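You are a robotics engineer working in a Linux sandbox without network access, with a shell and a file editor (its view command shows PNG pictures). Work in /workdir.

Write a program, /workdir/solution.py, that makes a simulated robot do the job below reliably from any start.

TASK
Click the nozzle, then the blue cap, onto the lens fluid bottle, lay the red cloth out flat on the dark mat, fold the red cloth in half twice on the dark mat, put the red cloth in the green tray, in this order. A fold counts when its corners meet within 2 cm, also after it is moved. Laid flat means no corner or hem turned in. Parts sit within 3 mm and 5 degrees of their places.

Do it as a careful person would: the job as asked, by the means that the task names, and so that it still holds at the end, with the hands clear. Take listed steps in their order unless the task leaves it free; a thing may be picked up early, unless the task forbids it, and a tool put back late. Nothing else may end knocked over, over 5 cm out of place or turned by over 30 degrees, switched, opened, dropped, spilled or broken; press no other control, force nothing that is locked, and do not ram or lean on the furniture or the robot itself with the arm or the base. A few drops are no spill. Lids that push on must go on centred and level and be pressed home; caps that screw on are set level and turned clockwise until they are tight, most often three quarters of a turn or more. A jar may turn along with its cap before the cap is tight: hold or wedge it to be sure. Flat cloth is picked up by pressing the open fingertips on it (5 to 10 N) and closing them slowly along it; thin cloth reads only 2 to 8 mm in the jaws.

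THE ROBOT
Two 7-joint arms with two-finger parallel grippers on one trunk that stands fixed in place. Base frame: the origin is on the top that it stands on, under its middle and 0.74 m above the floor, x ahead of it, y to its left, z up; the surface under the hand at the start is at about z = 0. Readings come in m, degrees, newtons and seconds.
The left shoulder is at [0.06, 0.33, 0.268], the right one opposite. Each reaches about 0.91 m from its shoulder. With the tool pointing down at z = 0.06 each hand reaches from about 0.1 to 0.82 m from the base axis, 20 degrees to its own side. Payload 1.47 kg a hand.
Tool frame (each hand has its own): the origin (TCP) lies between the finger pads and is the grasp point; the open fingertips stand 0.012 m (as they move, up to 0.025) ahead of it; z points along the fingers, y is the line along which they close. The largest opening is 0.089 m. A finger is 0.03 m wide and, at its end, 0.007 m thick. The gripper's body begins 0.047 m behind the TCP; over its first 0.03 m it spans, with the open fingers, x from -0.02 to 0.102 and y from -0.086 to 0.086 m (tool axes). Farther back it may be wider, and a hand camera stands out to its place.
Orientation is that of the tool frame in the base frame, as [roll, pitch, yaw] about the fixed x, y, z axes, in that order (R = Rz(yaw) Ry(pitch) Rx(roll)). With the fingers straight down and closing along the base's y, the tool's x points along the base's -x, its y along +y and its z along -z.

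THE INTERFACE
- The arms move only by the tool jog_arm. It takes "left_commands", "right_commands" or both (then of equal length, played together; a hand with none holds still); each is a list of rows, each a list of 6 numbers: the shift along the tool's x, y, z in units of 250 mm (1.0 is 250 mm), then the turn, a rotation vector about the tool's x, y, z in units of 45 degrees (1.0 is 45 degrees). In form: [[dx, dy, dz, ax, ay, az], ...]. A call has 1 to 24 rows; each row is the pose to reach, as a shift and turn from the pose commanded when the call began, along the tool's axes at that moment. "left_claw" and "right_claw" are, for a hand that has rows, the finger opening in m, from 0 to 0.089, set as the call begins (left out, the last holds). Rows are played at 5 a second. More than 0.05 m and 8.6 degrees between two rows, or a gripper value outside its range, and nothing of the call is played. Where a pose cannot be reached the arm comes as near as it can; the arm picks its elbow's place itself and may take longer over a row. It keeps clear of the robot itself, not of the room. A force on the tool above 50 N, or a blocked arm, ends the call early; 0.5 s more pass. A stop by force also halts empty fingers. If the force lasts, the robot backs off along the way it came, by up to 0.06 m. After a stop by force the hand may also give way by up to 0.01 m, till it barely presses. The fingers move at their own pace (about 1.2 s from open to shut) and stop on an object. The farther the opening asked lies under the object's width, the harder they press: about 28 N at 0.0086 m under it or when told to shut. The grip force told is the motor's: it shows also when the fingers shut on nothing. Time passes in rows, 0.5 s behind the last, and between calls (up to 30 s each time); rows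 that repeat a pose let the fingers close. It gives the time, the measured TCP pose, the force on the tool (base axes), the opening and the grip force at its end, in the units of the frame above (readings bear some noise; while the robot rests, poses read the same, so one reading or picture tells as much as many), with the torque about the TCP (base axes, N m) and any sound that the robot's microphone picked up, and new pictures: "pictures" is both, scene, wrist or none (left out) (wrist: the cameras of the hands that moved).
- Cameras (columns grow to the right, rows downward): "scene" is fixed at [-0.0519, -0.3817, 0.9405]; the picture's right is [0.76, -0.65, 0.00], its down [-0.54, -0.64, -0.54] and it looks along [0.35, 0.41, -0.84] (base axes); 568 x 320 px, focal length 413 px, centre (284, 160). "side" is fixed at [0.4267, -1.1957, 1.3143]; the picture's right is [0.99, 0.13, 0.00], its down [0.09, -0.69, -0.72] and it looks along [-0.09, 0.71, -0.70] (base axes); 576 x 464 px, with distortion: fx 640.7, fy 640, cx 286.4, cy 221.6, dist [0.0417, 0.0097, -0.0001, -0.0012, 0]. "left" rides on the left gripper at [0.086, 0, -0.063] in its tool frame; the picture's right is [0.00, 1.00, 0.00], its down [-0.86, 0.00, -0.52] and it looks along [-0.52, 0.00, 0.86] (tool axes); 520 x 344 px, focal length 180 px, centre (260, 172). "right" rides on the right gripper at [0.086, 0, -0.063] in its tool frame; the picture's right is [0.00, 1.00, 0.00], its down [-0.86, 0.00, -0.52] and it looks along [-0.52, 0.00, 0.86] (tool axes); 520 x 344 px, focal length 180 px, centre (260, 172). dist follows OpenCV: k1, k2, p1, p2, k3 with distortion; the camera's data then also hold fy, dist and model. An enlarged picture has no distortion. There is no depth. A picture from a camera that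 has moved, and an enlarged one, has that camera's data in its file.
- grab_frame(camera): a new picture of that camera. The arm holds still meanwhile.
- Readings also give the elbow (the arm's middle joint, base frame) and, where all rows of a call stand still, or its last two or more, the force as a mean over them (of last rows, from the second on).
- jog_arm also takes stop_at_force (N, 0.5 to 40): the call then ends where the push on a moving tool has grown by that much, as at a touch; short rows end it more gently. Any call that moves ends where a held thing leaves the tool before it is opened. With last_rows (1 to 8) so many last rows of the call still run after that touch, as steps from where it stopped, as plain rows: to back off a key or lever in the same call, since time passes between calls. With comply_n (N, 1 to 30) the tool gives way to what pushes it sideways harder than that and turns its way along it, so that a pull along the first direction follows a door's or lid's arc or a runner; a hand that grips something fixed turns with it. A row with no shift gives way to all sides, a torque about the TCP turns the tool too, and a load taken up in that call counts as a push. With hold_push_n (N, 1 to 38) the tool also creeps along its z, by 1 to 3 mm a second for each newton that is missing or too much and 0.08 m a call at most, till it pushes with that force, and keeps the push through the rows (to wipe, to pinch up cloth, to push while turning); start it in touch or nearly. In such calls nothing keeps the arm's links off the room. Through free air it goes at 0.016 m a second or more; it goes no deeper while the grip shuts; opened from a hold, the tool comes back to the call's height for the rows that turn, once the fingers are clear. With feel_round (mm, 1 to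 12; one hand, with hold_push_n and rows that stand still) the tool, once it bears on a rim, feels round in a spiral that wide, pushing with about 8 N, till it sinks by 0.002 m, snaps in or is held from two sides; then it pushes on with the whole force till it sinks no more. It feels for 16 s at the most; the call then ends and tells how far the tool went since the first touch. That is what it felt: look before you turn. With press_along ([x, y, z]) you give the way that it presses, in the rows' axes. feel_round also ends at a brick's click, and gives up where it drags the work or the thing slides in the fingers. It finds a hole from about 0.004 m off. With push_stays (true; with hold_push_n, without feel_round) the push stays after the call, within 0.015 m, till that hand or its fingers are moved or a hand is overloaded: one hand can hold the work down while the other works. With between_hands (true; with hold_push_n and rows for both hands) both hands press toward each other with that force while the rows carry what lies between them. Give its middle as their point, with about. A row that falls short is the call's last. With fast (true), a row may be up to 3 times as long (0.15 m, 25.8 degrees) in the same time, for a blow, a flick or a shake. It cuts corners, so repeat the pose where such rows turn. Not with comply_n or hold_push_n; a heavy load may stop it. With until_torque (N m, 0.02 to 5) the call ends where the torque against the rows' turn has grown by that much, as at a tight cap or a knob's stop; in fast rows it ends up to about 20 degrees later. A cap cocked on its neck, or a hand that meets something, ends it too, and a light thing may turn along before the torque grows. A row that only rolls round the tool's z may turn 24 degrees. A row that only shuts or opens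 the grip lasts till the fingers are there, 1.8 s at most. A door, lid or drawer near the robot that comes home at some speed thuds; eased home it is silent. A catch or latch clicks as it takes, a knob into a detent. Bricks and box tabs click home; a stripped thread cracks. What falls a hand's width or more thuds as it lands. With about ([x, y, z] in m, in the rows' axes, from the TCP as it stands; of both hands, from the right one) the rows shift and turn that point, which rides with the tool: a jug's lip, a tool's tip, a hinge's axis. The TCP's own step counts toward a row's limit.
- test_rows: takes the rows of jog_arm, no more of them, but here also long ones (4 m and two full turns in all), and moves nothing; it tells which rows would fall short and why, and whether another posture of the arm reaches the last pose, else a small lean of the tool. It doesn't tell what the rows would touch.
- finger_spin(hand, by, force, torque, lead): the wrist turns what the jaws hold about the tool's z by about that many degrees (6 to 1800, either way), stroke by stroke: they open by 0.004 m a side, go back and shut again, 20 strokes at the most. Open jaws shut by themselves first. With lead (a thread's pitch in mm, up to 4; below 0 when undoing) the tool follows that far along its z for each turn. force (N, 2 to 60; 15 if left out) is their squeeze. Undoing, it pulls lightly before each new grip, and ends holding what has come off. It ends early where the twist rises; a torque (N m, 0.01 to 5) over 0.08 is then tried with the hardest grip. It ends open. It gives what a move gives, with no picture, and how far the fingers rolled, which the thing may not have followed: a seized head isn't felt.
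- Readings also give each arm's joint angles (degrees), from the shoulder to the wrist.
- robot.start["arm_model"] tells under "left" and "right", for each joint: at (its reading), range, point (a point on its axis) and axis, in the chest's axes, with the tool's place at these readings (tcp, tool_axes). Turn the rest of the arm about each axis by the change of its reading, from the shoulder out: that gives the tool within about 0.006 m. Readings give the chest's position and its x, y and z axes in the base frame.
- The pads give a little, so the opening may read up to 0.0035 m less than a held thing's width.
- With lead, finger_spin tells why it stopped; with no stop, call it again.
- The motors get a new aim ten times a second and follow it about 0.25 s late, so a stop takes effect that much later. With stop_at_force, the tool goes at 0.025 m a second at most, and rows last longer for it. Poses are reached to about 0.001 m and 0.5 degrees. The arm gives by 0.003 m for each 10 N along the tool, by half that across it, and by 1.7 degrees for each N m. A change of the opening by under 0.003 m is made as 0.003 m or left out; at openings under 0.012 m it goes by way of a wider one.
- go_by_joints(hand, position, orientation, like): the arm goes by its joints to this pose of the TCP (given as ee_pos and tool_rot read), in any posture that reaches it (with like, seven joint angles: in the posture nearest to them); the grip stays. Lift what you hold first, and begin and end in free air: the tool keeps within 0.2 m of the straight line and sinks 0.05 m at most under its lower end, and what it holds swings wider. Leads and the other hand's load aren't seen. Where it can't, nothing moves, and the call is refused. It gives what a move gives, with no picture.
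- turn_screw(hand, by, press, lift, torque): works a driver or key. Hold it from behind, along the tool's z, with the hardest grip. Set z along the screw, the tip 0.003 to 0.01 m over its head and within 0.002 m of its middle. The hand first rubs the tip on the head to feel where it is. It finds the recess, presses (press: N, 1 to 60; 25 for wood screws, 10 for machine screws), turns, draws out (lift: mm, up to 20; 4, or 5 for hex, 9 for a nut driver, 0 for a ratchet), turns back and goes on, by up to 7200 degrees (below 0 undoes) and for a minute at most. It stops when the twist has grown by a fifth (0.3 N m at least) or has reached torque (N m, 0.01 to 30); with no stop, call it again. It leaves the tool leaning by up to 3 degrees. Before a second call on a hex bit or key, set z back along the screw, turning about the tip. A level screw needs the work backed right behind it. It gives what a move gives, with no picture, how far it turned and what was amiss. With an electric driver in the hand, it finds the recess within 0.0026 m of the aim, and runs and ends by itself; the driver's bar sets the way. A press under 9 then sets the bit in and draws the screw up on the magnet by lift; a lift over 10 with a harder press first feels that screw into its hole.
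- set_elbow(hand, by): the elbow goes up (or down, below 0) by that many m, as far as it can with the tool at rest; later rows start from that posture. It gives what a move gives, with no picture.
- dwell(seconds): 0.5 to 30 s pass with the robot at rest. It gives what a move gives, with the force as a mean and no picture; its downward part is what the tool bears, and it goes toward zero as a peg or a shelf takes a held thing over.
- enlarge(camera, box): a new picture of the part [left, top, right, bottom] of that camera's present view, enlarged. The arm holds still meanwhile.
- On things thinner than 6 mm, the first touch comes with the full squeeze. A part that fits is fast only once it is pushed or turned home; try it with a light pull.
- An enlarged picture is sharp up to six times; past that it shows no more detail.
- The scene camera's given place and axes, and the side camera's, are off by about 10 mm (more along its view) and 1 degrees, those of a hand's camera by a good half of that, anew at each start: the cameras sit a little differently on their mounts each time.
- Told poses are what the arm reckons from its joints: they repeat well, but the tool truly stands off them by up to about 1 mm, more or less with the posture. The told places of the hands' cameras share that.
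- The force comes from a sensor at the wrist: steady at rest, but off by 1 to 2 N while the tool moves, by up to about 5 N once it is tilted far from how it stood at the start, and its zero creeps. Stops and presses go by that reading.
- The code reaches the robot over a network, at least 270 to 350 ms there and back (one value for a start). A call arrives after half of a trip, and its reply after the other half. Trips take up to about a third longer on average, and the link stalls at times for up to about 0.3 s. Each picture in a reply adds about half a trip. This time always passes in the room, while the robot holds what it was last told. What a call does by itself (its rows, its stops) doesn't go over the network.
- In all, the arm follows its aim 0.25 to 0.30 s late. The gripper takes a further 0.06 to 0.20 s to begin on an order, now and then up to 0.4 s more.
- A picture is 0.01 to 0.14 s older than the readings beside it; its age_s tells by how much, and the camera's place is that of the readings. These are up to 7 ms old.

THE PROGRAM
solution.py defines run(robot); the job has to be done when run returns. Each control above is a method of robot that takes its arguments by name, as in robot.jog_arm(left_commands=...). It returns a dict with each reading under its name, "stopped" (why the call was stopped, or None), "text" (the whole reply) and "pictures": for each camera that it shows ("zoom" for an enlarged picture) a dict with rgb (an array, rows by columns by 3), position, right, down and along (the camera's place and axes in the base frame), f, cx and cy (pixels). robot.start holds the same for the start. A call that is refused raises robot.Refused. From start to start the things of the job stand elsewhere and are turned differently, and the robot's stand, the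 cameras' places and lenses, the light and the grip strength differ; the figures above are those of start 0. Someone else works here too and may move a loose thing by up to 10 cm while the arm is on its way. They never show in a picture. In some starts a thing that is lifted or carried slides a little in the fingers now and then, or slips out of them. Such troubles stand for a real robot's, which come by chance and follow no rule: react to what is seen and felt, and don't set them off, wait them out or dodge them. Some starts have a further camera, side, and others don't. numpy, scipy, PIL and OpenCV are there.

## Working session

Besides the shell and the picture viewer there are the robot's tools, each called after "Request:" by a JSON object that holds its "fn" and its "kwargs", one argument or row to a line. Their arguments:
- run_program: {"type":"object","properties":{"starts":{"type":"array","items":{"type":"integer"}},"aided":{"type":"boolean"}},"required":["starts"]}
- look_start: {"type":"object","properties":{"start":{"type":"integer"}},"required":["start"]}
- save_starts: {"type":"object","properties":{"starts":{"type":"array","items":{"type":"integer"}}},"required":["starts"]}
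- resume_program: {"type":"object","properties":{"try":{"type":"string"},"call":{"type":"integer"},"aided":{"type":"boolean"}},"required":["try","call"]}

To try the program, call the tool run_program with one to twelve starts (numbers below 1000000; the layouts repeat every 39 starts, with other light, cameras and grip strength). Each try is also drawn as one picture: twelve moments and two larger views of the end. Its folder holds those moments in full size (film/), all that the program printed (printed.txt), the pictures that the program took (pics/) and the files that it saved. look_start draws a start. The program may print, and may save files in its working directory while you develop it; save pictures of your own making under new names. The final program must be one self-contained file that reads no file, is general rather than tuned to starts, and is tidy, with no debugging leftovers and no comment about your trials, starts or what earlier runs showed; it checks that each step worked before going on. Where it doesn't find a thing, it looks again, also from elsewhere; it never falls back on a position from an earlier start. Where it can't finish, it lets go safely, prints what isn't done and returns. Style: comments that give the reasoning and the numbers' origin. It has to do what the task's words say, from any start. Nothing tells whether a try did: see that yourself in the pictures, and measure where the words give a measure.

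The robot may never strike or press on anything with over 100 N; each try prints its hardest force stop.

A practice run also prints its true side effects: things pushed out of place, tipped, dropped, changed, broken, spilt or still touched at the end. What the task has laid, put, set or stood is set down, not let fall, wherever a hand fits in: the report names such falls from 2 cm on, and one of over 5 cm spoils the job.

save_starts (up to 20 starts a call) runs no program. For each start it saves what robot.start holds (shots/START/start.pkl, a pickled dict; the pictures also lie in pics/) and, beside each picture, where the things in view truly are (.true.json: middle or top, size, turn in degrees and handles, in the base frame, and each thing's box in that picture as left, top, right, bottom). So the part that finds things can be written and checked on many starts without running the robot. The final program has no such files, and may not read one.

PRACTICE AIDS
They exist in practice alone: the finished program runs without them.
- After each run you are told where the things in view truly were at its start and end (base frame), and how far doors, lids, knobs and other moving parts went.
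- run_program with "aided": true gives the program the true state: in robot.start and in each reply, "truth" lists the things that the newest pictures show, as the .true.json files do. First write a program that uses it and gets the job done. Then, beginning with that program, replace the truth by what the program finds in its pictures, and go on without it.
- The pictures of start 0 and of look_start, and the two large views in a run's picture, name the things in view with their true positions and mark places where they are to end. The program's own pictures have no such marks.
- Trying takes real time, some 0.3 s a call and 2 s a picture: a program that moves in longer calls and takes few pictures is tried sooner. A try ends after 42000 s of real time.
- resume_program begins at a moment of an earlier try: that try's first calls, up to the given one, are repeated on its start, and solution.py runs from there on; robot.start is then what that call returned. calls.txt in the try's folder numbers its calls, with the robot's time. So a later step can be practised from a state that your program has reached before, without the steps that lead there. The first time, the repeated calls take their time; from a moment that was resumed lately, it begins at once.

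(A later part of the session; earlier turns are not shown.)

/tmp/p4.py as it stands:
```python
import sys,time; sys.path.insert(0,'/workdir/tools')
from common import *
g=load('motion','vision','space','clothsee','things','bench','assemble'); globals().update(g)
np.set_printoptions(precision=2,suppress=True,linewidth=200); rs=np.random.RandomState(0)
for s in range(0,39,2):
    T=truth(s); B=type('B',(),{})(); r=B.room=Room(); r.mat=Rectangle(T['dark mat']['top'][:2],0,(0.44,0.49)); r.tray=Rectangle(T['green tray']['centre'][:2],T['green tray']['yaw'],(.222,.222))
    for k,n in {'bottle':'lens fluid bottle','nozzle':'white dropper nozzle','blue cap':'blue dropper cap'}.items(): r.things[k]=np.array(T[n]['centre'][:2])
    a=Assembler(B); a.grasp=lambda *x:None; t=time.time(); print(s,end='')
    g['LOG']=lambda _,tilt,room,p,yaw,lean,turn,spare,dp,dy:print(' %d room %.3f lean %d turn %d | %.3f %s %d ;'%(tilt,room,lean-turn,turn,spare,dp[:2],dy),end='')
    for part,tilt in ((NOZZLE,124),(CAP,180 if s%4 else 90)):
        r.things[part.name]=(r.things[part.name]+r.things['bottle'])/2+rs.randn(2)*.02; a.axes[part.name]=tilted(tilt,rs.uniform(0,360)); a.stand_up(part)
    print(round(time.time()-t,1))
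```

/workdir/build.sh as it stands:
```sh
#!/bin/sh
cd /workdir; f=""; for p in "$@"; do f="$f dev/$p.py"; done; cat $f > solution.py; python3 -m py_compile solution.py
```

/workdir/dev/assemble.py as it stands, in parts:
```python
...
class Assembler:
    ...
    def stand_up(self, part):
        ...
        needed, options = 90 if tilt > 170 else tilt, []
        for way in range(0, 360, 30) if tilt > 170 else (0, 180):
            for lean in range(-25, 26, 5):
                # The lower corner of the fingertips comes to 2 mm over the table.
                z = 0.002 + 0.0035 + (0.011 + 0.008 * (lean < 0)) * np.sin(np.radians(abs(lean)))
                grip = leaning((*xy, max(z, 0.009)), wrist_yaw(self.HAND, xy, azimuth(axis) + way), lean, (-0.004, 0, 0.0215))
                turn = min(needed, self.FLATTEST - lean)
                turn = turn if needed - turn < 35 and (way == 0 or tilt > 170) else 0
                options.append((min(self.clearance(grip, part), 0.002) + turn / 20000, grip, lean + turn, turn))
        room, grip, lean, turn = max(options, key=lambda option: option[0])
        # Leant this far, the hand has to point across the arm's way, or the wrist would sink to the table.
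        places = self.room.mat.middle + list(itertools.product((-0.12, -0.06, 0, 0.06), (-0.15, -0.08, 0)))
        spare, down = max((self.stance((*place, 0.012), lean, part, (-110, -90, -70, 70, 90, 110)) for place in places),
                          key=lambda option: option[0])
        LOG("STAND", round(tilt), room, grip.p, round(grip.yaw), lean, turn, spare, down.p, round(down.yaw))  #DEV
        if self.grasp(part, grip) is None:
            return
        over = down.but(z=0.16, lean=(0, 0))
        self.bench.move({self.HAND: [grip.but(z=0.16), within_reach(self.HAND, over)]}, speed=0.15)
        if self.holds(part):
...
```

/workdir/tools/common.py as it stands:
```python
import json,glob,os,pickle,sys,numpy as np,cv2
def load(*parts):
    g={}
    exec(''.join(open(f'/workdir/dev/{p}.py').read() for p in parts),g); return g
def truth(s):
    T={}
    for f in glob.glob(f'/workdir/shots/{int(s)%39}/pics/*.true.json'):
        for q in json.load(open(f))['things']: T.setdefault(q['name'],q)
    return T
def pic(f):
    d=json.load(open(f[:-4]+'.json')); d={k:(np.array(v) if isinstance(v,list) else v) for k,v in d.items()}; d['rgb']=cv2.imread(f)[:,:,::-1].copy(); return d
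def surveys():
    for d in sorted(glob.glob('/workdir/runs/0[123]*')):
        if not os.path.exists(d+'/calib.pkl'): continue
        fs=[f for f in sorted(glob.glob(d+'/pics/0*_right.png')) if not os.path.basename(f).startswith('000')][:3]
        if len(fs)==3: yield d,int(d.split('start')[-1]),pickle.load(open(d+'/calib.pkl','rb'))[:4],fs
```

```bash
cd /workdir && python3 - <<'E'
p='/workdir/dev/assemble.py'; s=open(p).read()
s=s.replace("itertools.product((-0.12, -0.06, 0, 0.06), (-0.15, -0.08, 0))","itertools.product((0.06, 0.0), (-0.15, -0.08, 0))")
s=s.replace("0.002) + turn / 20000, grip,","0.002) + (turn - abs(lean) / 2) / 20000, grip,")
open(p,'w').write(s)
E
python3 /tmp/p4.py | cut -c1-150 | head -12 && ./build.sh motion vision space clothsee things bench assemble devtools aid3 r13
```

```text
0 124 room -0.010 lean -25 turn 93 | 0.017 [0.45 0.09] -25 ; 90 room 0.003 lean -10 turn 78 | 0.017 [0.45 0.09] -25 ;0.1
2 124 room 0.002 lean -15 turn 0 | 0.017 [ 0.47 -0.02] -33 ; 180 room 0.006 lean -15 turn 83 | 0.017 [ 0.45 -0.01] -33 ;0.1
4 124 room 0.002 lean 0 turn 0 | 0.017 [0.47 0.03] -28 ; 90 room 0.002 lean 0 turn 0 | 0.017 [0.47 0.03] -28 ;0.1
6 124 room 0.005 lean -25 turn 93 | 0.017 [0.45 0.01] -31 ; 180 room 0.006 lean -20 turn 88 | 0.017 [0.45 0.01] -31 ;0.1
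8 124 room -0.015 lean -20 turn 0 | 0.017 [0.46 0.04] 112 ; 90 room 0.006 lean -20 turn 88 | 0.017 [0.45 0.04] -28 ;0.1
10 124 room 0.002 lean 5 turn 0 | 0.017 [0.41 0.08] -21 ; 180 room 0.006 lean -20 turn 88 | 0.017 [0.4  0.09] -21 ;0.1
12 124 room 0.002 lean 0 turn 0 | 0.017 [0.41 0.08] -21 ; 90 room 0.006 lean -20 turn 88 | 0.017 [0.4  0.09] -21 ;0.1
14 124 room 0.006 lean -25 turn 93 | 0.017 [0.45 0.11] -23 ; 180 room 0.006 lean -20 turn 88 | 0.017 [0.45 0.11] -23 ;0.1
16 124 room 0.002 lean 10 turn 0 | 0.017 [0.46 0.08] -25 ; 90 room 0.006 lean -5 turn 73 | 0.017 [0.45 0.09] -25 ;0.1
18 124 room 0.002 lean -5 turn 0 | 0.017 [0.47 0.03] -28 ; 180 room 0.006 lean -20 turn 88 | 0.017 [0.45 0.04] -28 ;0.1
20 124 room 0.006 lean -25 turn 93 | 0.017 [0.4  0.09] -21 ; 90 room 0.006 lean -20 turn 88 | 0.017 [0.4  0.09] -21 ;0.1
22 124 room 0.002 lean -25 turn 93 | 0.017 [0.45 0.16] -20 ; 180 room 0.006 lean -20 turn 88 | 0.017 [0.45 0.16] -20 ;0.1
```

Request:
{"fn": "run_program", "kwargs": {
  "starts": [39,55,74,54,69,52,68,60,70,48,46,41],
  "aided": true
}}

```text
start 39: the program ran to its end; ended at 465 s after 318 calls; force stops 0; side effects: none; picture: runs/036_start39/film.png
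truly, at the start (base frame, m): lens fluid bottle middle [0.31, -0.103, 0.037], turned -63.0 degrees; white dropper nozzle middle [0.166, -0.038, 0.014], turned 156.0 degrees; blue dropper cap middle [0.131, -0.139, 0.01], turned -75.0 degrees; red cloth middle [0.303, -0.249, 0.016], its own corners [[0.217, -0.185, 0.01], [0.269, -0.231, 0.001], [0.283, -0.377, 0.001], [0.428, -0.242, 0.001]], 31% lying open; dark mat top [0.405, 0.23, 0.0], turned 90.0 degrees; cloth tray top [0.554, -0.075, 0.004], turned -73.0 degrees; green tray middle [0.554, -0.075, 0.011], turned -73.0 degrees; pegged wooden platter middle [0.305, -0.57, 0.019], turned -90.0 degrees; nylon glide ring middle [0.12, -0.495, 0.006], turned 90.0 degrees
truly, at the end (base frame, m): lens fluid bottle middle [0.308, -0.104, 0.037], turned -64.0 degrees; white dropper nozzle middle [0.308, -0.104, 0.08], turned -152.0 degrees; blue dropper cap middle [0.308, -0.104, 0.088], turned -96.0 degrees; red cloth middle [0.303, -0.249, 0.016], its own corners [[0.217, -0.185, 0.01], [0.269, -0.231, 0.001], [0.283, -0.377, 0.001], [0.428, -0.242, 0.001]], 31% lying open; dark mat top [0.405, 0.23, 0.0], turned 90.0 degrees; cloth tray top [0.554, -0.075, 0.004], turned -73.0 degrees; folded green t-shirt middle [0.305, 0.601, 0.03], turned -89.0 degrees; folded orange t-shirt middle [0.311, 0.607, 0.01], turned -91.0 degrees; small yellow t-shirt middle [0.588, 0.62, 0.035], its own corners (two of the hem, then the upper outer ends) [[0.491, 0.599, 0.002], [0.581, 0.585, 0.001], [0.66, 0.55, 0.001], [0.554, 0.718, 0.001]], the middle of its top edge [0.686, 0.659, 0.008], 23% lying open; green tray middle [0.554, -0.075, 0.011], turned -73.0 degrees; pegged wooden platter middle [0.305, -0.57, 0.019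], turned -90.0 degrees; nylon glide ring middle [0.12, -0.495, 0.006], turned 90.0 degrees
nozzle blue cap 2

start 55: the program ran to its end; ended at 472 s after 327 calls; force stops 0; side effects: none; picture: runs/036_start55/film.png
truly, at the start (base frame, m): lens fluid bottle middle [0.319, -0.033, 0.037], turned 82.0 degrees; white dropper nozzle middle [0.147, 0.013, 0.014], turned 63.0 degrees; blue dropper cap middle [0.145, -0.074, 0.01], turned -27.0 degrees; red cloth middle [0.266, -0.246, 0.015], its own corners [[0.185, -0.185, 0.005], [0.142, -0.219, 0.001], [0.256, -0.378, 0.001], [0.39, -0.297, 0.002]], 33% lying open; dark mat top [0.405, 0.23, 0.0], turned 90.0 degrees; cloth tray top [0.571, -0.143, 0.004], turned -63.0 degrees; green tray middle [0.571, -0.143, 0.011], turned -63.0 degrees
truly, at the end (base frame, m): lens fluid bottle middle [0.318, -0.037, 0.037], turned 83.0 degrees; white dropper nozzle middle [0.318, -0.037, 0.08], turned 24.0 degrees; blue dropper cap middle [0.318, -0.037, 0.088], turned 6.0 degrees; red cloth middle [0.266, -0.246, 0.015], its own corners [[0.185, -0.185, 0.005], [0.142, -0.219, 0.001], [0.256, -0.378, 0.001], [0.39, -0.297, 0.002]], 33% lying open; dark mat top [0.405, 0.23, 0.0], turned 90.0 degrees; cloth tray top [0.571, -0.143, 0.004], turned -63.0 degrees; folded green t-shirt middle [0.305, 0.601, 0.03], turned -89.0 degrees; folded orange t-shirt middle [0.311, 0.607, 0.01], turned -91.0 degrees; green tray middle [0.571, -0.143, 0.011], turned -63.0 degrees; small yellow t-shirt middle [0.588, 0.62, 0.035], its own corners (two of the hem, then the upper outer ends) [[0.491, 0.599, 0.002], [0.581, 0.585, 0.001], [0.66, 0.55, 0.001], [0.554, 0.718, 0.001]], the middle of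 its top edge [0.686, 0.659, 0.008], 23% lying open; pegged wooden platter middle [0.305, -0.57, 0.019], turned -90.0 degrees; nylon glide ring middle [0.12, -0.495, 0.006], turned 90.0 degrees
nozzle blue cap 2

start 74: the program ran to its end; ended at 451 s after 309 calls; force stops 0; side effects: none; picture: runs/036_start74/film.png
truly, at the start (base frame, m): lens fluid bottle middle [0.37, -0.113, 0.037], turned -103.0 degrees; white dropper nozzle middle [0.28, -0.042, 0.014], turned -37.0 degrees; blue dropper cap middle [0.242, -0.115, 0.01], turned -2.0 degrees; red cloth middle [0.271, -0.26, 0.018], its own corners [[0.191, -0.195, 0.001], [0.169, -0.27, 0.001], [0.256, -0.396, 0.001], [0.376, -0.234, 0.001]], 31% lying open; dark mat top [0.405, 0.23, 0.0], turned 90.0 degrees; cloth tray top [0.572, -0.104, 0.004], turned -72.0 degrees; green tray middle [0.572, -0.104, 0.011], turned -72.0 degrees; pegged wooden platter middle [0.305, -0.57, 0.019], turned -90.0 degrees
truly, at the end (base frame, m): lens fluid bottle middle [0.367, -0.114, 0.037], turned -103.0 degrees; white dropper nozzle middle [0.367, -0.114, 0.08], turned -75.0 degrees; blue dropper cap middle [0.367, -0.114, 0.088], turned -53.0 degrees; red cloth middle [0.271, -0.26, 0.018], its own corners [[0.191, -0.195, 0.001], [0.169, -0.27, 0.001], [0.256, -0.396, 0.001], [0.376, -0.234, 0.001]], 31% lying open; dark mat top [0.405, 0.23, 0.0], turned 90.0 degrees; cloth tray top [0.572, -0.104, 0.004], turned -72.0 degrees; folded green t-shirt middle [0.305, 0.601, 0.03], turned -89.0 degrees; folded orange t-shirt middle [0.311, 0.607, 0.01], turned -91.0 degrees; small yellow t-shirt middle [0.588, 0.62, 0.035], its own corners (two of the hem, then the upper outer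 ends) [[0.491, 0.599, 0.002], [0.581, 0.585, 0.001], [0.66, 0.55, 0.001], [0.554, 0.718, 0.001]], the middle of its top edge [0.686, 0.659, 0.008], 23% lying open; green tray middle [0.572, -0.104, 0.011], turned -72.0 degrees; pegged wooden platter middle [0.305, -0.57, 0.019], turned -90.0 degrees; nylon glide ring middle [0.12, -0.495, 0.006], turned 90.0 degrees
nozzle blue cap 2

start 54: the program ran to its end; ended at 637 s after 435 calls; force stops 0; side effects: none; picture: runs/036_start54/film.png
truly, at the start (base frame, m): lens fluid bottle middle [0.134, -0.22, 0.037], turned 87.0 degrees; white dropper nozzle middle [0.225, -0.201, 0.014], turned -90.0 degrees; blue dropper cap middle [0.09, -0.108, 0.01], turned 108.0 degrees; red cloth middle [0.253, -0.349, 0.016], its own corners [[0.167, -0.285, 0.01], [0.219, -0.331, 0.001], [0.233, -0.477, 0.001], [0.378, -0.342, 0.001]], 31% lying open; dark mat top [0.355, 0.13, 0.0], turned 90.0 degrees; cloth tray top [0.478, -0.171, 0.004], turned -106.0 degrees; green tray middle [0.478, -0.171, 0.011], turned -106.0 degrees; pegged wooden platter middle [0.255, -0.67, 0.019], turned -90.0 degrees
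truly, at the end (base frame, m): lens fluid bottle middle [0.132, -0.222, 0.037], turned 86.0 degrees; white dropper nozzle middle [0.132, -0.222, 0.08], turned -101.0 degrees; blue dropper cap middle [0.204, -0.115, 0.012], turned 122.0 degrees; red cloth middle [0.253, -0.349, 0.016], its own corners [[0.167, -0.285, 0.01], [0.219, -0.331, 0.001], [0.233, -0.477, 0.001], [0.378, -0.342, 0.001]], 31% lying open; dark mat top [0.355, 0.13, 0.0], turned 90.0 degrees; cloth tray top [0.478, -0.171, 0.004], turned -106.0 degrees; folded green t-shirt middle [0.255, 0.501, 0.03], turned -89.0 degrees; folded orange t-shirt middle [0.261, 0.506, 0.01], turned -91.0 degrees; green tray middle [0.478, -0.171, 0.011], turned -106.0 degrees; small yellow t-shirt middle [0.539, 0.52, 0.035], its own corners (two of the hem, then the upper outer ends) [[0.441, 0.498, 0.002], [0.531, 0.484, 0.001], [0.61, 0.449, 0.001], [0.504, 0.618, 0.001]], the middle of its top edge [0.636, 0.559, 0.008], 23% lying open
nozzle EXC 1

start 69: the program ran to its end; ended at 245 s after 184 calls; force stops 0; side effects: none; picture: runs/036_start69/film.png
truly, at the start (base frame, m): lens fluid bottle middle [0.123, -0.231, 0.037], turned -6.0 degrees; white dropper nozzle middle [0.243, -0.155, 0.014], turned 179.0 degrees; blue dropper cap middle [0.093, -0.019, 0.01], turned 173.0 degrees; red cloth middle [0.27, -0.357, 0.017], its own corners [[0.2, -0.29, 0.006], [0.227, -0.347, 0.001], [0.264, -0.483, 0.001], [0.262, -0.361, 0.033]], 22% lying open; dark mat top [0.405, 0.13, 0.0], turned 90.0 degrees; cloth tray top [0.446, -0.148, 0.004], turned -100.0 degrees; green tray middle [0.446, -0.148, 0.011], turned -100.0 degrees; pegged wooden platter middle [0.305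, -0.67, 0.019], turned -90.0 degrees; nylon glide ring middle [0.12, -0.595, 0.006], turned 90.0 degrees; brass collar middle [0.12, -0.685, 0.004], turned 90.0 degrees
truly, at the end (base frame, m): lens fluid bottle middle [0.123, -0.232, 0.037], turned -6.0 degrees; white dropper nozzle middle [0.124, -0.231, 0.082], turned -126.0 degrees; blue dropper cap middle [0.093, -0.019, 0.01], turned 173.0 degrees; red cloth middle [0.27, -0.357, 0.017], its own corners [[0.2, -0.29, 0.006], [0.227, -0.347, 0.001], [0.264, -0.483, 0.001], [0.262, -0.361, 0.033]], 22% lying open; dark mat top [0.405, 0.13, 0.0], turned 90.0 degrees; cloth tray top [0.446, -0.148, 0.004], turned -100.0 degrees; folded green t-shirt middle [0.305, 0.501, 0.03], turned -89.0 degrees; folded orange t-shirt middle [0.311, 0.507, 0.01], turned -91.0 degrees; green tray middle [0.446, -0.148, 0.011], turned -100.0 degrees; small yellow t-shirt middle [0.588, 0.52, 0.035], its own corners (two of the hem, then the upper outer ends) [[0.491, 0.499, 0.002], [0.581, 0.485, 0.001], [0.66, 0.45, 0.001], [0.554, 0.618, 0.001]], the middle of its top edge [0.686, 0.559, 0.008], 23% lying open
EXC 0

start 52: the program ran to its end; ended at 508 s after 331 calls; force stops 0; side effects: none; picture: runs/036_start52/film.png
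truly, at the start (base frame, m): lens fluid bottle middle [0.074, -0.145, 0.037], turned -53.0 degrees; white dropper nozzle middle [0.221, -0.095, 0.014], turned -164.0 degrees; blue dropper cap middle [0.138, -0.162, 0.01], turned 97.0 degrees; red cloth middle [0.253, -0.249, 0.016], its own corners [[0.167, -0.185, 0.01], [0.219, -0.231, 0.001], [0.233, -0.377, 0.001], [0.378, -0.242, 0.001]], 31% lying open; dark mat top [0.355, 0.23, 0.0], turned 90.0 degrees; cloth tray top [0.546, -0.085, 0.004], turned -80.0 degrees; pegged wooden platter middle [0.255, -0.57, 0.019], turned -90.0 degrees; green tray middle [0.546, -0.085, 0.011], turned -80.0 degrees
truly, at the end (base frame, m): lens fluid bottle middle [0.074, -0.145, 0.037], turned -53.0 degrees; white dropper nozzle middle [0.188, -0.062, 0.014], turned -118.0 degrees; blue dropper cap middle [0.137, -0.161, 0.01], turned 97.0 degrees; red cloth middle [0.253, -0.249, 0.016], its own corners [[0.167, -0.186, 0.004], [0.219, -0.233, 0.001], [0.233, -0.377, 0.001], [0.378, -0.242, 0.001]], 31% lying open; dark mat top [0.355, 0.23, 0.0], turned 90.0 degrees; cloth tray top [0.55, -0.083, 0.004], turned -79.0 degrees; folded green t-shirt middle [0.255, 0.601, 0.03], turned -89.0 degrees; folded orange t-shirt middle [0.261, 0.606, 0.01], turned -91.0 degrees; green tray middle [0.55, -0.083, 0.011], turned -79.0 degrees
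EXC 0

start 68: the program ran to its end; ended at 481 s after 333 calls; force stops 0; side effects: none; picture: runs/036_start68/film.png
truly, at the start (base frame, m): lens fluid bottle middle [0.087, -0.147, 0.037], turned -125.0 degrees; white dropper nozzle middle [0.325, -0.24, 0.014], turned -11.0 degrees; blue dropper cap middle [0.072, -0.045, 0.01], turned 172.0 degrees; red cloth middle [0.272, -0.414, 0.017], its own corners [[0.195, -0.323, 0.001], [0.213, -0.411, 0.001], [0.256, -0.542, 0.001], [0.413, -0.415, 0.001]], 33% lying open; dark mat top [0.405, 0.08, 0.0], turned 90.0 degrees; cloth tray top [0.539, -0.22, 0.004], turned -111.0 degrees; pegged wooden platter middle [0.305, -0.72, 0.019], turned -90.0 degrees; green tray middle [0.539, -0.22, 0.011], turned -111.0 degrees; nylon glide ring middle [0.12, -0.645, 0.006], turned 90.0 degrees
truly, at the end (base frame, m): lens fluid bottle middle [0.088, -0.148, 0.037], turned -126.0 degrees; white dropper nozzle middle [0.088, -0.148, 0.08], turned -165.0 degrees; blue dropper cap middle [0.088, -0.148, 0.088], turned -111.0 degrees; red cloth middle [0.272, -0.414, 0.017], its own corners [[0.195, -0.323, 0.001], [0.213, -0.411, 0.001], [0.256, -0.542, 0.001], [0.413, -0.415, 0.001]], 33% lying open; dark mat top [0.405, 0.08, 0.0], turned 90.0 degrees; cloth tray top [0.539, -0.22, 0.004], turned -111.0 degrees; folded green t-shirt middle [0.305, 0.451, 0.03], turned -89.0 degrees; folded orange t-shirt middle [0.311, 0.456, 0.01], turned -91.0 degrees; small yellow t-shirt middle [0.589, 0.47, 0.035], its own corners (two of the hem, then the upper outer ends) [[0.491, 0.448, 0.002], [0.581, 0.434, 0.001], [0.66, 0.399, 0.001], [0.554, 0.568, 0.001]], the middle of its top edge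 [0.686, 0.509, 0.008], 23% lying open; green tray middle [0.539, -0.22, 0.011], turned -111.0 degrees
nozzle EXC 2

start 60: the program ran to its end; ended at 291 s after 227 calls; force stops 0; side effects: none; picture: runs/036_start60/film.png
truly, at the start (base frame, m): lens fluid bottle middle [0.028, -0.099, 0.037], turned -138.0 degrees; white dropper nozzle middle [0.317, -0.109, 0.014], turned -106.0 degrees; blue dropper cap middle [0.2, -0.09, 0.01], turned 28.0 degrees; red cloth middle [0.266, -0.307, 0.017], its own corners [[0.186, -0.239, 0.006], [0.224, -0.316, 0.001], [0.254, -0.434, 0.001], [0.366, -0.292, 0.001]], 30% lying open; dark mat top [0.405, 0.18, 0.0], turned 90.0 degrees; cloth tray top [0.546, -0.159, 0.004], turned -110.0 degrees; pegged wooden platter middle [0.305, -0.62, 0.019], turned -90.0 degrees; green tray middle [0.546, -0.159, 0.011], turned -110.0 degrees; nylon glide ring middle [0.12, -0.545, 0.006], turned 90.0 degrees
truly, at the end (base frame, m): lens fluid bottle middle [0.027, -0.1, 0.037], turned -138.0 degrees; white dropper nozzle middle [0.027, -0.1, 0.08], turned 63.0 degrees; blue dropper cap middle [0.027, -0.1, 0.088], turned -177.0 degrees; red cloth middle [0.266, -0.307, 0.017], its own corners [[0.186, -0.239, 0.006], [0.224, -0.316, 0.001], [0.254, -0.434, 0.001], [0.366, -0.292, 0.001]], 30% lying open; dark mat top [0.405, 0.18, 0.0], turned 90.0 degrees; cloth tray top [0.546, -0.159, 0.004], turned -110.0 degrees; folded green t-shirt middle [0.305, 0.551, 0.03], turned -89.0 degrees; folded orange t-shirt middle [0.311, 0.557, 0.01], turned -91.0 degrees; green tray middle [0.546, -0.159, 0.011], turned -110.0 degrees; small yellow t-shirt middle [0.588, 0.57, 0.035], its own corners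 (two of the hem, then the upper outer ends) [[0.491, 0.549, 0.002], [0.581, 0.535, 0.001], [0.66, 0.5, 0.001], [0.554, 0.668, 0.001]], the middle of its top edge [0.686, 0.609, 0.008], 23% lying open
nozzle blue cap 2

start 70: the program ran to its end; ended at 461 s after 313 calls; force stops 0; side effects: none; picture: runs/036_start70/film.png
truly, at the start (base frame, m): lens fluid bottle middle [0.098, 0.026, 0.037], turned -87.0 degrees; white dropper nozzle middle [0.296, -0.107, 0.014], turned -61.0 degrees; blue dropper cap middle [0.172, -0.053, 0.01], turned 162.0 degrees; red cloth middle [0.258, -0.307, 0.016], its own corners [[0.182, -0.226, 0.009], [0.21, -0.287, 0.001], [0.251, -0.443, 0.001], [0.322, -0.288, 0.013]], 27% lying open; dark mat top [0.405, 0.18, 0.0], turned 90.0 degrees; cloth tray top [0.543, -0.151, 0.004], turned -98.0 degrees; green tray middle [0.543, -0.151, 0.011], turned -98.0 degrees
truly, at the end (base frame, m): lens fluid bottle middle [0.098, 0.026, 0.037], turned -87.0 degrees; white dropper nozzle middle [0.098, 0.026, 0.08], turned -164.0 degrees; blue dropper cap middle [0.098, 0.026, 0.088], turned -18.0 degrees; red cloth middle [0.258, -0.307, 0.016], its own corners [[0.182, -0.226, 0.009], [0.21, -0.287, 0.001], [0.251, -0.443, 0.001], [0.322, -0.288, 0.013]], 27% lying open; dark mat top [0.405, 0.18, 0.0], turned 90.0 degrees; cloth tray top [0.543, -0.151, 0.004], turned -98.0 degrees; folded green t-shirt middle [0.305, 0.551, 0.03], turned -89.0 degrees; folded orange t-shirt middle [0.311, 0.557, 0.01], turned -91.0 degrees; green tray middle [0.543, -0.151, 0.011], turned -98.0 degrees; small yellow t-shirt middle [0.588, 0.57, 0.035], its own corners (two of the hem, then the upper outer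 ends) [[0.491, 0.549, 0.002], [0.581, 0.535, 0.001], [0.66, 0.5, 0.001], [0.554, 0.668, 0.001]], the middle of its top edge [0.686, 0.609, 0.008], 23% lying open
nozzle blue cap 2

start 48: the program ran to its end; ended at 272 s after 196 calls; force stops 0; side effects: none; picture: runs/036_start48/film.png
truly, at the start (base frame, m): lens fluid bottle middle [0.299, -0.079, 0.037], turned 71.0 degrees; white dropper nozzle middle [0.197, -0.188, 0.014], turned -138.0 degrees; blue dropper cap middle [0.156, -0.074, 0.01], turned 0.0 degrees; red cloth middle [0.265, -0.3, 0.014], its own corners [[0.196, -0.225, 0.005], [0.151, -0.284, 0.02], [0.261, -0.441, 0.001], [0.384, -0.36, 0.001]], 32% lying open; dark mat top [0.405, 0.18, 0.0], turned 90.0 degrees; cloth tray top [0.584, -0.097, 0.004], turned -70.0 degrees; green tray middle [0.584, -0.097, 0.011], turned -70.0 degrees
truly, at the end (base frame, m): lens fluid bottle middle [0.365, -0.118, 0.024], turned 57.0 degrees; white dropper nozzle middle [0.404, -0.142, 0.026], turned 59.0 degrees; blue dropper cap middle [0.156, -0.074, 0.01], turned 0.0 degrees; red cloth middle [0.265, -0.3, 0.014], its own corners [[0.196, -0.225, 0.005], [0.151, -0.284, 0.02], [0.261, -0.441, 0.001], [0.384, -0.36, 0.001]], 32% lying open; dark mat top [0.405, 0.18, 0.0], turned 90.0 degrees; cloth tray top [0.584, -0.097, 0.004], turned -70.0 degrees; folded green t-shirt middle [0.305, 0.551, 0.03], turned -89.0 degrees; folded orange t-shirt middle [0.311, 0.557, 0.01], turned -91.0 degrees; small yellow t-shirt middle [0.588, 0.57, 0.035], its own corners (two of the hem, then the upper outer ends) [[0.491, 0.549, 0.002], [0.581, 0.535, 0.001], [0.66, 0.5, 0.001], [0.554, 0.668, 0.001]], the middle of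 its top edge [0.686, 0.609, 0.008], 23% lying open
EXC 0

start 46: the program ran to its end; ended at 418 s after 303 calls; force stops 0; side effects: none; picture: runs/036_start46/film.png
truly, at the start (base frame, m): lens fluid bottle middle [0.282, -0.086, 0.037], turned -90.0 degrees; white dropper nozzle middle [0.219, -0.109, 0.014], turned 65.0 degrees; blue dropper cap middle [0.157, -0.174, 0.01], turned -83.0 degrees; red cloth middle [0.253, -0.299, 0.016], its own corners [[0.167, -0.235, 0.01], [0.219, -0.281, 0.001], [0.233, -0.427, 0.001], [0.378, -0.292, 0.001]], 31% lying open; dark mat top [0.355, 0.18, 0.0], turned 90.0 degrees; cloth tray top [0.527, -0.219, 0.004], turned -115.0 degrees; green tray middle [0.527, -0.219, 0.011], turned -115.0 degrees; pegged wooden platter middle [0.255, -0.62, 0.019], turned -90.0 degrees; window handle middle [0.729, -0.544, 0.537], turned to 0.0 degrees (shut 0.0, open 90.0)
truly, at the end (base frame, m): lens fluid bottle middle [0.281, -0.087, 0.037], turned -91.0 degrees; white dropper nozzle middle [0.281, -0.087, 0.08], turned -55.0 degrees; blue dropper cap middle [0.281, -0.087, 0.088], turned -60.0 degrees; red cloth middle [0.253, -0.299, 0.016], its own corners [[0.167, -0.235, 0.01], [0.219, -0.281, 0.001], [0.233, -0.427, 0.001], [0.378, -0.292, 0.001]], 31% lying open; dark mat top [0.355, 0.18, 0.0], turned 90.0 degrees; cloth tray top [0.527, -0.219, 0.004], turned -115.0 degrees; folded green t-shirt middle [0.255, 0.551, 0.03], turned -89.0 degrees; folded orange t-shirt middle [0.261, 0.556, 0.01], turned -91.0 degrees; green tray middle [0.527, -0.219, 0.011], turned -115.0 degrees; small yellow t-shirt middle [0.539, 0.57, 0.035], its own corners (two of the hem, then the upper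 outer ends) [[0.441, 0.548, 0.002], [0.531, 0.534, 0.001], [0.61, 0.499, 0.001], [0.504, 0.668, 0.001]], the middle of its top edge [0.636, 0.609, 0.008], 23% lying open
truly, parts that move: window handle turns from 0 (shut) to 90 (open) degrees: 0 at the start, 0 to 0 on the way, 0 at the end
nozzle blue cap 2

start 41: the program ran to its end; ended at 346 s after 266 calls; force stops 0; side effects: none; picture: runs/036_start41/film.png
truly, at the start (base frame, m): lens fluid bottle middle [0.338, -0.168, 0.037], turned -85.0 degrees; white dropper nozzle middle [0.229, -0.148, 0.014], turned 170.0 degrees; blue dropper cap middle [0.201, -0.196, 0.01], turned -138.0 degrees; red cloth middle [0.278, -0.351, 0.017], its own corners [[0.198, -0.278, 0.005], [0.236, -0.343, 0.001], [0.272, -0.481, 0.001], [0.382, -0.323, 0.003]], 29% lying open; dark mat top [0.405, 0.13, 0.0], turned 90.0 degrees; cloth tray top [0.564, -0.263, 0.004], turned -81.0 degrees; pegged wooden platter middle [0.305, -0.67, 0.019], turned -90.0 degrees; nylon glide ring middle [0.12, -0.595, 0.006], turned 90.0 degrees; green tray middle [0.564, -0.263, 0.011], turned -81.0 degrees
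truly, at the end (base frame, m): lens fluid bottle middle [0.336, -0.169, 0.037], turned -85.0 degrees; white dropper nozzle middle [0.336, -0.169, 0.08], turned 154.0 degrees; blue dropper cap middle [0.336, -0.169, 0.088], turned 179.0 degrees; red cloth middle [0.278, -0.351, 0.017], its own corners [[0.198, -0.278, 0.005], [0.236, -0.343, 0.001], [0.272, -0.481, 0.001], [0.382, -0.323, 0.003]], 29% lying open; dark mat top [0.405, 0.13, 0.0], turned 90.0 degrees; cloth tray top [0.564, -0.263, 0.004], turned -81.0 degrees; folded green t-shirt middle [0.305, 0.501, 0.03], turned -89.0 degrees; folded orange t-shirt middle [0.311, 0.507, 0.01], turned -91.0 degrees; green tray middle [0.564, -0.263, 0.011], turned -81.0 degrees; small yellow t-shirt middle [0.588, 0.52, 0.035], its own corners (two of the hem, then the upper outer ends) [[0.491, 0.499, 0.002], [0.581, 0.485, 0.001], [0.66, 0.45, 0.001], [0.554, 0.618, 0.001]], the middle of its top edge [0.686, 0.559, 0.008], 23% lying open
nozzle blue cap 2
```

```bash
cd /workdir; for s in 69 68 48; do echo "=== $s"; grep -v '^  \|^OPEN\|CALIB\|TRAY' runs/036_start$s/log.txt | cut -c1-125 | grep -v "SAW.*share [01].[089].*axis 0 0 true 0" | tail -22 ; done
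```

```text
=== 69
SAW 0 bottle find z0.34 share 0.69 0.52 err [1.2 1.  0. ] axis 0 0 true 0
PLAN 0.004 [ 0.2488 -0.1502  0.0312] 44 [-11.5841 -11.0367] [ 0.1274 -0.2251  0.1042] 57
SAW 7 nozzle find z0.34 share 0.19 0.19 err [-30.4 -65.1  -4. ] axis 124 48 true 0
PLAN 0.004 [ 0.2887 -0.0648  0.0312] 20 [-15.0641  -5.3919] [ 0.1268 -0.2258  0.1042] 57
DROPPED
PLAN 0.004 [ 0.2849 -0.0507  0.0312] 51 [-10.0359 -12.4611] [ 0.1264 -0.2262  0.1042] 57
SAW 18 bottle find z0.18 share 0.71 0.52 err [0.5 0.7 0. ] axis 0 0 true 0
SAW 19 bottle find z0.18 share 0.70 0.52 err [0.5 0.7 0. ] axis 0 0 true 0
CHECK bears -0.0003 snaps 0 B [ 0.123 -0.231] 0 ([1.0, 1.0, 87.0], 0) ([-30.0, 212.0, 10.0], 0)
CHECK pushed snaps 0 B [ 0.123 -0.231] 0 ([1.0, 1.0, 82.0], 8) ([-30.0, 212.0, 10.0], 0)
SAW 21 bottle find z0.19 share 0.68 0.49 err [0.2 0.2 0. ] axis 0 0 true 0
CHECK top 0.1382 snaps 0 B [ 0.123 -0.232] 0 ([1.0, 1.0, 82.0], 8) ([-30.0, 213.0, 10.0], 0)
CHECK pressed 0.1382 snaps 0 B [ 0.123 -0.232] 0 ([1.0, 1.0, 82.0], 8) ([-30.0, 213.0, 10.0], 0)
CHECK top 0.1384 snaps 0 B [ 0.123 -0.232] 0 ([1.0, 1.0, 82.0], 8) ([-30.0, 213.0, 10.0], 0)
CHECK pressed 0.1384 snaps 0 B [ 0.123 -0.232] 0 ([1.0, 1.0, 82.0], 8) ([-30.0, 213.0, 10.0], 0)
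SAW 29 nozzle find z0.34 share 0.00 0.11 err [147.9 173.1 -68. ] axis 0 0 true 8
EXC Failed('the nozzle is nowhere in sight')
=== 68
CHECK stood snaps 0 B [ 0.087 -0.147] 0 ([368.0, 155.0, 14.0], 0) ([-15.0, 102.0, 10.0], 0)
PLAN 0.005 [0.4565 0.0104 0.0309] 41 [-7.5875 -6.5139] [ 0.0876 -0.1447  0.1039] 82
CHECK bears 0.0006 snaps 0 B [ 0.087 -0.148] 0 ([0.0, 0.0, 87.0], 0) ([-15.0, 103.0, 10.0], 0)
CHECK pushed snaps 1 B [ 0.087 -0.148] 0 ([0.0, -1.0, 81.0], 0) ([-15.0, 103.0, 10.0], 0)
CHECK top 0.0005 snaps 1 B [ 0.087 -0.148] 0 ([0.0, 0.0, 81.0], 0) ([-15.0, 103.0, 10.0], 0)
CHECK pressed -0.0005 snaps 1 B [ 0.087 -0.148] 0 ([0.0, 0.0, 80.0], 0) ([-15.0, 103.0, 10.0], 0)
CHECK DONE snaps 1 B [ 0.087 -0.148] 0 ([0.0, 0.0, 80.0], 0) ([-15.0, 103.0, 10.0], 0)
PLAN 0.004 [ 0.0806 -0.0429  0.0342] 17 [-20.9964  -6.5688] [ 0.0892 -0.1417  0.1142] 72
DROPPED
SAW 34 blue cap find z0.36 share 0.21 0.24 err [-162.8 -107.9    1.8] axis 90 -132 true 0
PLAN 0.005 [0.2252 0.0809 0.0339] 68 [-3.73   -9.2783] [ 0.0869 -0.1456  0.1139] 82
CHECK bears -0.0006 snaps 1 B [ 0.087 -0.148] 0 ([0.0, 0.0, 80.0], 0) ([0.0, 0.0, 89.0], 0)
CHECK pushed snaps 2 B [ 0.088 -0.149] 0 ([0.0, 0.0, 80.0], 0) ([0.0, 0.0, 88.0], 0)
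CHECK top -0.0005 snaps 2 B [ 0.088 -0.149] 0 ([0.0, 0.0, 80.0], 0) ([0.0, 0.0, 88.0], 0)
CHECK pressed 0.0074 snaps 2 B [ 0.088 -0.148] 0 ([0.0, 0.0, 80.0], 0) ([0.0, 0.0, 88.0], 0)
CHECK top -0.0040 snaps 2 B [ 0.088 -0.148] 0 ([0.0, 0.0, 80.0], 0) ([0.0, 0.0, 88.0], 0)
CHECK pressed -0.0040 snaps 2 B [ 0.088 -0.148] 0 ([0.0, 0.0, 80.0], 0) ([0.0, 0.0, 88.0], 0)
SAW 48 blue cap find z0.36 share 0.54 0.44 err [-57.7 -16.6 -76.2] axis 90 -136 true 0
SAW 49 blue cap find z0.36 share 0.67 0.52 err [-34.2   7.1 -76.2] axis 90 156 true 0
SAW 50 blue cap find z0.36 share 0.67 0.50 err [-37.8 -67.6 -76.2] axis 90 -172 true 0
SAW 51 blue cap find z0.36 share 0.62 0.48 err [-61.  -17.  -76.2] axis 90 -32 true 0
EXC Failed('the blue cap is nowhere in sight')
=== 48
STAND 124 0.00126449752960616 [ 0.2585 -0.0038  0.0313] 44 68 93 0.0165 [0.4468 0.1078 0.0199] -23
SAW 10 nozzle find z0.15 share 1.00 0.75 err [0.1 0.8 0. ] axis 124 44 true 125
SAW 11 nozzle find z0.15 share 0.99 0.75 err [0.1 0.7 0. ] axis 124 44 true 125
CHECK stood snaps 0 B [ 0.299 -0.079] 0 ([162.0, 179.0, 14.0], 0) ([-143.0, 5.0, 10.0], 0)
PLAN 0.006 [0.4615 0.102  0.03  ] 47 [0. 0.] [ 0.2998 -0.0781  0.103 ] 46
SAW 18 bottle find z0.21 share 0.75 0.50 err [0.3 1.2 0. ] axis 0 0 true 0
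SAW 19 bottle find z0.21 share 0.72 0.49 err [0.3 1.2 0. ] axis 0 0 true 0
CHECK bears -0.0002 snaps 0 B [ 0.298 -0.079] 0 ([1.0, 1.0, 87.0], 0) ([-142.0, 5.0, 10.0], 0)
CHECK pushed snaps 0 B [ 0.298 -0.079] 0 ([2.0, 1.0, 85.0], 11) ([-142.0, 5.0, 10.0], 0)
SAW 21 bottle find z0.23 share 0.71 0.49 err [1.  0.5 0. ] axis 0 0 true 0
SAW 22 bottle find z0.23 share 0.78 0.51 err [0.9 0.6 0. ] axis 0 0 true 0
CHECK top 0.0045 snaps 0 B [ 0.298 -0.079] 0 ([2.0, 2.0, 84.0], 11) ([-142.0, 5.0, 10.0], 0)
CHECK pressed -0.0005 snaps 0 B [ 0.3   -0.079] 0 ([-2.0, 2.0, 83.0], 12) ([-144.0, 5.0, 10.0], 0)
SAW 23 bottle find z0.23 share 0.04 0.15 err [-59.2  30.7  13. ] axis 0 0 true 90
SAW 24 bottle find z0.36 share 0.08 0.18 err [-67.6  25.5  13. ] axis 0 0 true 90
SAW 25 bottle find z0.36 share 0.31 0.29 err [-11.1   7.9  13. ] axis 0 0 true 90
SAW 26 bottle find z0.36 share 0.24 0.25 err [-11.4   7.9  13. ] axis 0 0 true 90
SAW 27 bottle find z0.36 share 0.21 0.26 err [-12.1   9.9  13. ] axis 0 0 true 90
SAW 28 bottle find z0.36 share 0.28 0.32 err [-7.   3.4 13. ] axis 0 0 true 90
SAW 29 bottle find z0.36 share 0.17 0.24 err [ -0.7 -13.9  13. ] axis 0 0 true 90
SAW 30 bottle find z0.36 share 0.25 0.27 err [-2.7 -1.  13. ] axis 0 0 true 90
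EXC Failed('the bottle is nowhere in sight')
```

```bash
cd /workdir && for s in 54 52; do echo "=== $s"; grep -v '^  \|CALIB\|TRAY\|^OPEN \[0. 0. 0. 0. 0. 0. 0. 0.\]' runs/036_start$s/log.txt | cut -c1-125 | grep -v "SAW.*share [01].[0789].*axis 0 0 true 0" | tail -26 ; done; grep -h "CHECK stood\|STAND" runs/036_start{39,55,74,60,70,46,41}/log.txt | cut -c1-130 | awk '{if($1=="STAND") printf "%s room %.3f turn %s -> ", $2,$3,$(NF-6); else print $0}' | cut -c1-150
```

```text
=== 54
SAW 60 blue cap find z0.16 share 1.00 0.72 err [ 1.  -0.2 -0.2] axis 90 32 true 90
SAW 62 blue cap find z0.36 share 0.89 0.54 err [ 1.   0.3 -0.2] axis 90 120 true 90
STAND 90 0.0059 [ 0.2107 -0.1247  0.0308] -60 68 88 0.0165 [0.3971 0.0578 0.0199] -23
SAW 63 blue cap find z0.16 share 1.00 0.72 err [ 1.3 -0.2 -0.2] axis 90 32 true 90
SAW 65 blue cap find z0.36 share 0.87 0.54 err [ 0.8 -0.  -0.2] axis 90 120 true 90
STAND 90 0.0059 [ 0.2106 -0.125   0.0308] -60 68 88 0.0165 [0.3971 0.0578 0.0199] -23
SAW 66 blue cap find z0.16 share 1.00 0.72 err [ 1.1 -0.1 -0.2] axis 90 32 true 90
SAW 68 blue cap find z0.36 share 0.87 0.54 err [ 1.   0.4 -0.2] axis 90 120 true 90
STAND 90 0.0059 [ 0.2108 -0.1246  0.0308] -60 68 88 0.0165 [0.3971 0.0578 0.0199] -23
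SAW 69 blue cap find z0.16 share 1.00 0.72 err [ 1.1 -0.1 -0.2] axis 90 32 true 90
SAW 71 blue cap find z0.36 share 0.88 0.54 err [ 1.1  0.  -0.2] axis 90 120 true 90
STAND 90 0.0059 [ 0.2109 -0.1249  0.0308] -60 68 88 0.0165 [0.3971 0.0578 0.0199] -23
SAW 72 blue cap find z0.16 share 1.00 0.72 err [ 0.8 -0.2 -0.2] axis 90 32 true 90
SAW 74 blue cap find z0.36 share 0.88 0.54 err [ 0.9 -0.1 -0.2] axis 90 120 true 90
STAND 90 0.0059 [ 0.2107 -0.125   0.0308] -60 68 88 0.0165 [0.3971 0.0578 0.0199] -23
SAW 75 blue cap find z0.16 share 1.00 0.72 err [ 1.  -0.4 -0.2] axis 90 32 true 90
SAW 77 blue cap find z0.36 share 0.88 0.54 err [ 1.2 -0.  -0.2] axis 90 120 true 90
STAND 90 0.0059 [ 0.2109 -0.1249  0.0308] -60 68 88 0.0165 [0.3971 0.0578 0.0199] -23
SAW 78 blue cap find z0.16 share 1.00 0.72 err [ 1.  -0.3 -0.2] axis 90 32 true 90
SAW 80 blue cap find z0.36 share 0.87 0.54 err [ 1.3  0.2 -0.2] axis 90 124 true 90
STAND 90 0.0059 [ 0.1992 -0.1058  0.0308] 124 68 88 0.0165 [0.3971 0.0578 0.0199] -23
SAW 81 blue cap find z0.16 share 1.00 0.74 err [-0.7  0.6 -0.2] axis 90 -148 true 90
SAW 83 blue cap find z0.36 share 0.88 0.54 err [ 0.8 -0.3 -0.2] axis 90 120 true 90
STAND 90 0.0059 [ 0.2105 -0.1252  0.0308] -60 68 88 0.0165 [0.3971 0.0578 0.0199] -23
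SAW 84 blue cap find z0.16 share 1.00 0.72 err [ 0.9 -0.2 -0.2] axis 90 32 true 90
EXC Failed('the blue cap would not click onto the bottle')
=== 52
SAW 31 nozzle find z0.17 share 0.95 0.69 err [-0.2 -0.9 -0.5] axis 90 -168 true 90
SAW 34 nozzle find z0.36 share 0.98 0.72 err [ 2.3 -0.2 -0.5] axis 90 -168 true 90
STAND 90 -0.006717070698508338 [ 0.446  -0.2275  0.0301] 192 68 83 0.0165 [0.3968 0.0861 0.0199] -21
SAW 35 nozzle find z0.17 share 0.94 0.66 err [-0.4 -0.8 -0.5] axis 90 -168 true 90
SAW 36 nozzle find z0.17 share 0.96 0.67 err [-0.2 -1.1 -0.5] axis 90 -168 true 90
SAW 39 nozzle find z0.36 share 0.99 0.72 err [ 1.8 -0.3 -0.5] axis 90 -168 true 90
STAND 90 -0.006401643215253499 [ 0.4455 -0.2275  0.0301] 192 68 83 0.0165 [0.3968 0.0861 0.0199] -21
SAW 40 nozzle find z0.17 share 0.92 0.66 err [-0.1 -0.9 -0.5] axis 90 -168 true 90
SAW 41 nozzle find z0.17 share 0.96 0.68 err [-0.2 -0.7 -0.5] axis 90 -168 true 90
CHECK stood snaps 0 B [ 0.074 -0.145] 0 ([158.0, 332.0, 14.0], 0) ([64.0, -17.0, 10.0], 0)
PLAN 0.005 [0.2363 0.1896 0.0309] 71 [-3.2136 -9.4696] [ 0.0763 -0.1407  0.1039] 75
SAW 51 nozzle find z0.36 share 0.00 0.14 err [ 48.2 354.3   0. ] axis 0 0 true 90
SAW 52 nozzle find z0.36 share 1.00 0.75 err [ 1.4  1.3 -0.5] axis 90 -44 true 90
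STAND 90 0.00019180973193344076 [ 0.1718 -0.1592  0.0309] -44 68 58 0.0165 [0.3968 0.0861 0.0199] -21
SAW 53 nozzle find z0.21 share 1.00 0.77 err [ 1.6 -0.4 -0.5] axis 90 -44 true 90
SAW 54 nozzle find z0.21 share 1.00 0.77 err [ 1.7 -0.2 -0.5] axis 90 -44 true 90
CHECK stood snaps 0 B [ 0.074 -0.145] 0 ([332.0, 227.0, 14.0], 0) ([63.0, -16.0, 10.0], 0)
PLAN 0.005 [0.4097 0.0866 0.0309] 50 [-6.4292 -7.6594] [ 0.076  -0.1409  0.1039] 66
SAW 63 nozzle find z0.36 share 0.00 0.14 err [226.5 145.4   0. ] axis 0 0 true 90
SAW 64 nozzle find z0.36 share 0.96 0.70 err [ 4.6  0.9 -0.5] axis 90 152 true 90
STAND 90 0.0059 [ 0.19   -0.0597  0.0308] 152 68 88 0.0165 [0.3968 0.0861 0.0199] -21
SAW 65 nozzle find z0.16 share 0.64 0.51 err [-10.    4.9  -0.5] axis 90 152 true 90
SAW 68 nozzle find z0.36 share 0.98 0.72 err [ 2.3  0.5 -0.5] axis 90 152 true 90
STAND 90 0.0059 [ 0.1876 -0.06    0.0308] 152 68 88 0.0165 [0.3968 0.0861 0.0199] -21
SAW 69 nozzle find z0.16 share 0.67 0.51 err [-10.3   5.3  -0.5] axis 90 152 true 90
EXC Failed('the nozzle would not click onto the bottle')
90 room 0.002 turn 0 -> CHECK stood snaps 0 B [ 0.31  -0.103] 0 ([162.0, 172.0, 14.0], 90) ([-179.0, -36.0, 10.0], 0)
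90 room 0.006 turn 68 -> CHECK stood snaps 0 B [ 0.31  -0.103] 0 ([151.0, 184.0, 14.0], 0) ([-179.0, -36.0, 10.0], 0)
180 room 0.006 turn 68 -> 180 room 0.006 turn 68 -> CHECK stood snaps 1 B [ 0.319 -0.035] 0 ([0.0, 0.0, 80.0], 0) ([147.0, 113.0, 12.0], 90)
90 room 0.006 turn 68 -> CHECK stood snaps 1 B [ 0.319 -0.035] 0 ([0.0, 0.0, 80.0], 0) ([146.0, 115.0, 10.0], 0)
124 room 0.005 turn 68 -> CHECK stood snaps 0 B [ 0.37  -0.113] 0 ([89.0, 196.0, 14.0], 0) ([-128.0, -2.0, 10.0], 0)
124 room 0.006 turn 68 -> CHECK stood snaps 0 B [0.098 0.026] 0 ([356.0, 72.0, 14.0], 0) ([74.0, -79.0, 10.0], 0)
180 room 0.006 turn 68 -> CHECK stood snaps 1 B [0.098 0.026] 0 ([0.0, 1.0, 80.0], 1) ([370.0, 79.0, 12.0], 90)
90 room 0.006 turn 68 -> CHECK stood snaps 1 B [0.098 0.026] 0 ([0.0, 1.0, 80.0], 1) ([365.0, 74.0, 10.0], 0)
180 room 0.006 turn 68 -> CHECK stood snaps 1 B [ 0.281 -0.087] 0 ([1.0, 0.0, 80.0], 0) ([135.0, 119.0, 12.0], 90)
90 room 0.006 turn 68 -> CHECK stood snaps 1 B [ 0.281 -0.087] 0 ([1.0, 0.0, 80.0], 0) ([136.0, 118.0, 10.0], 0)
```

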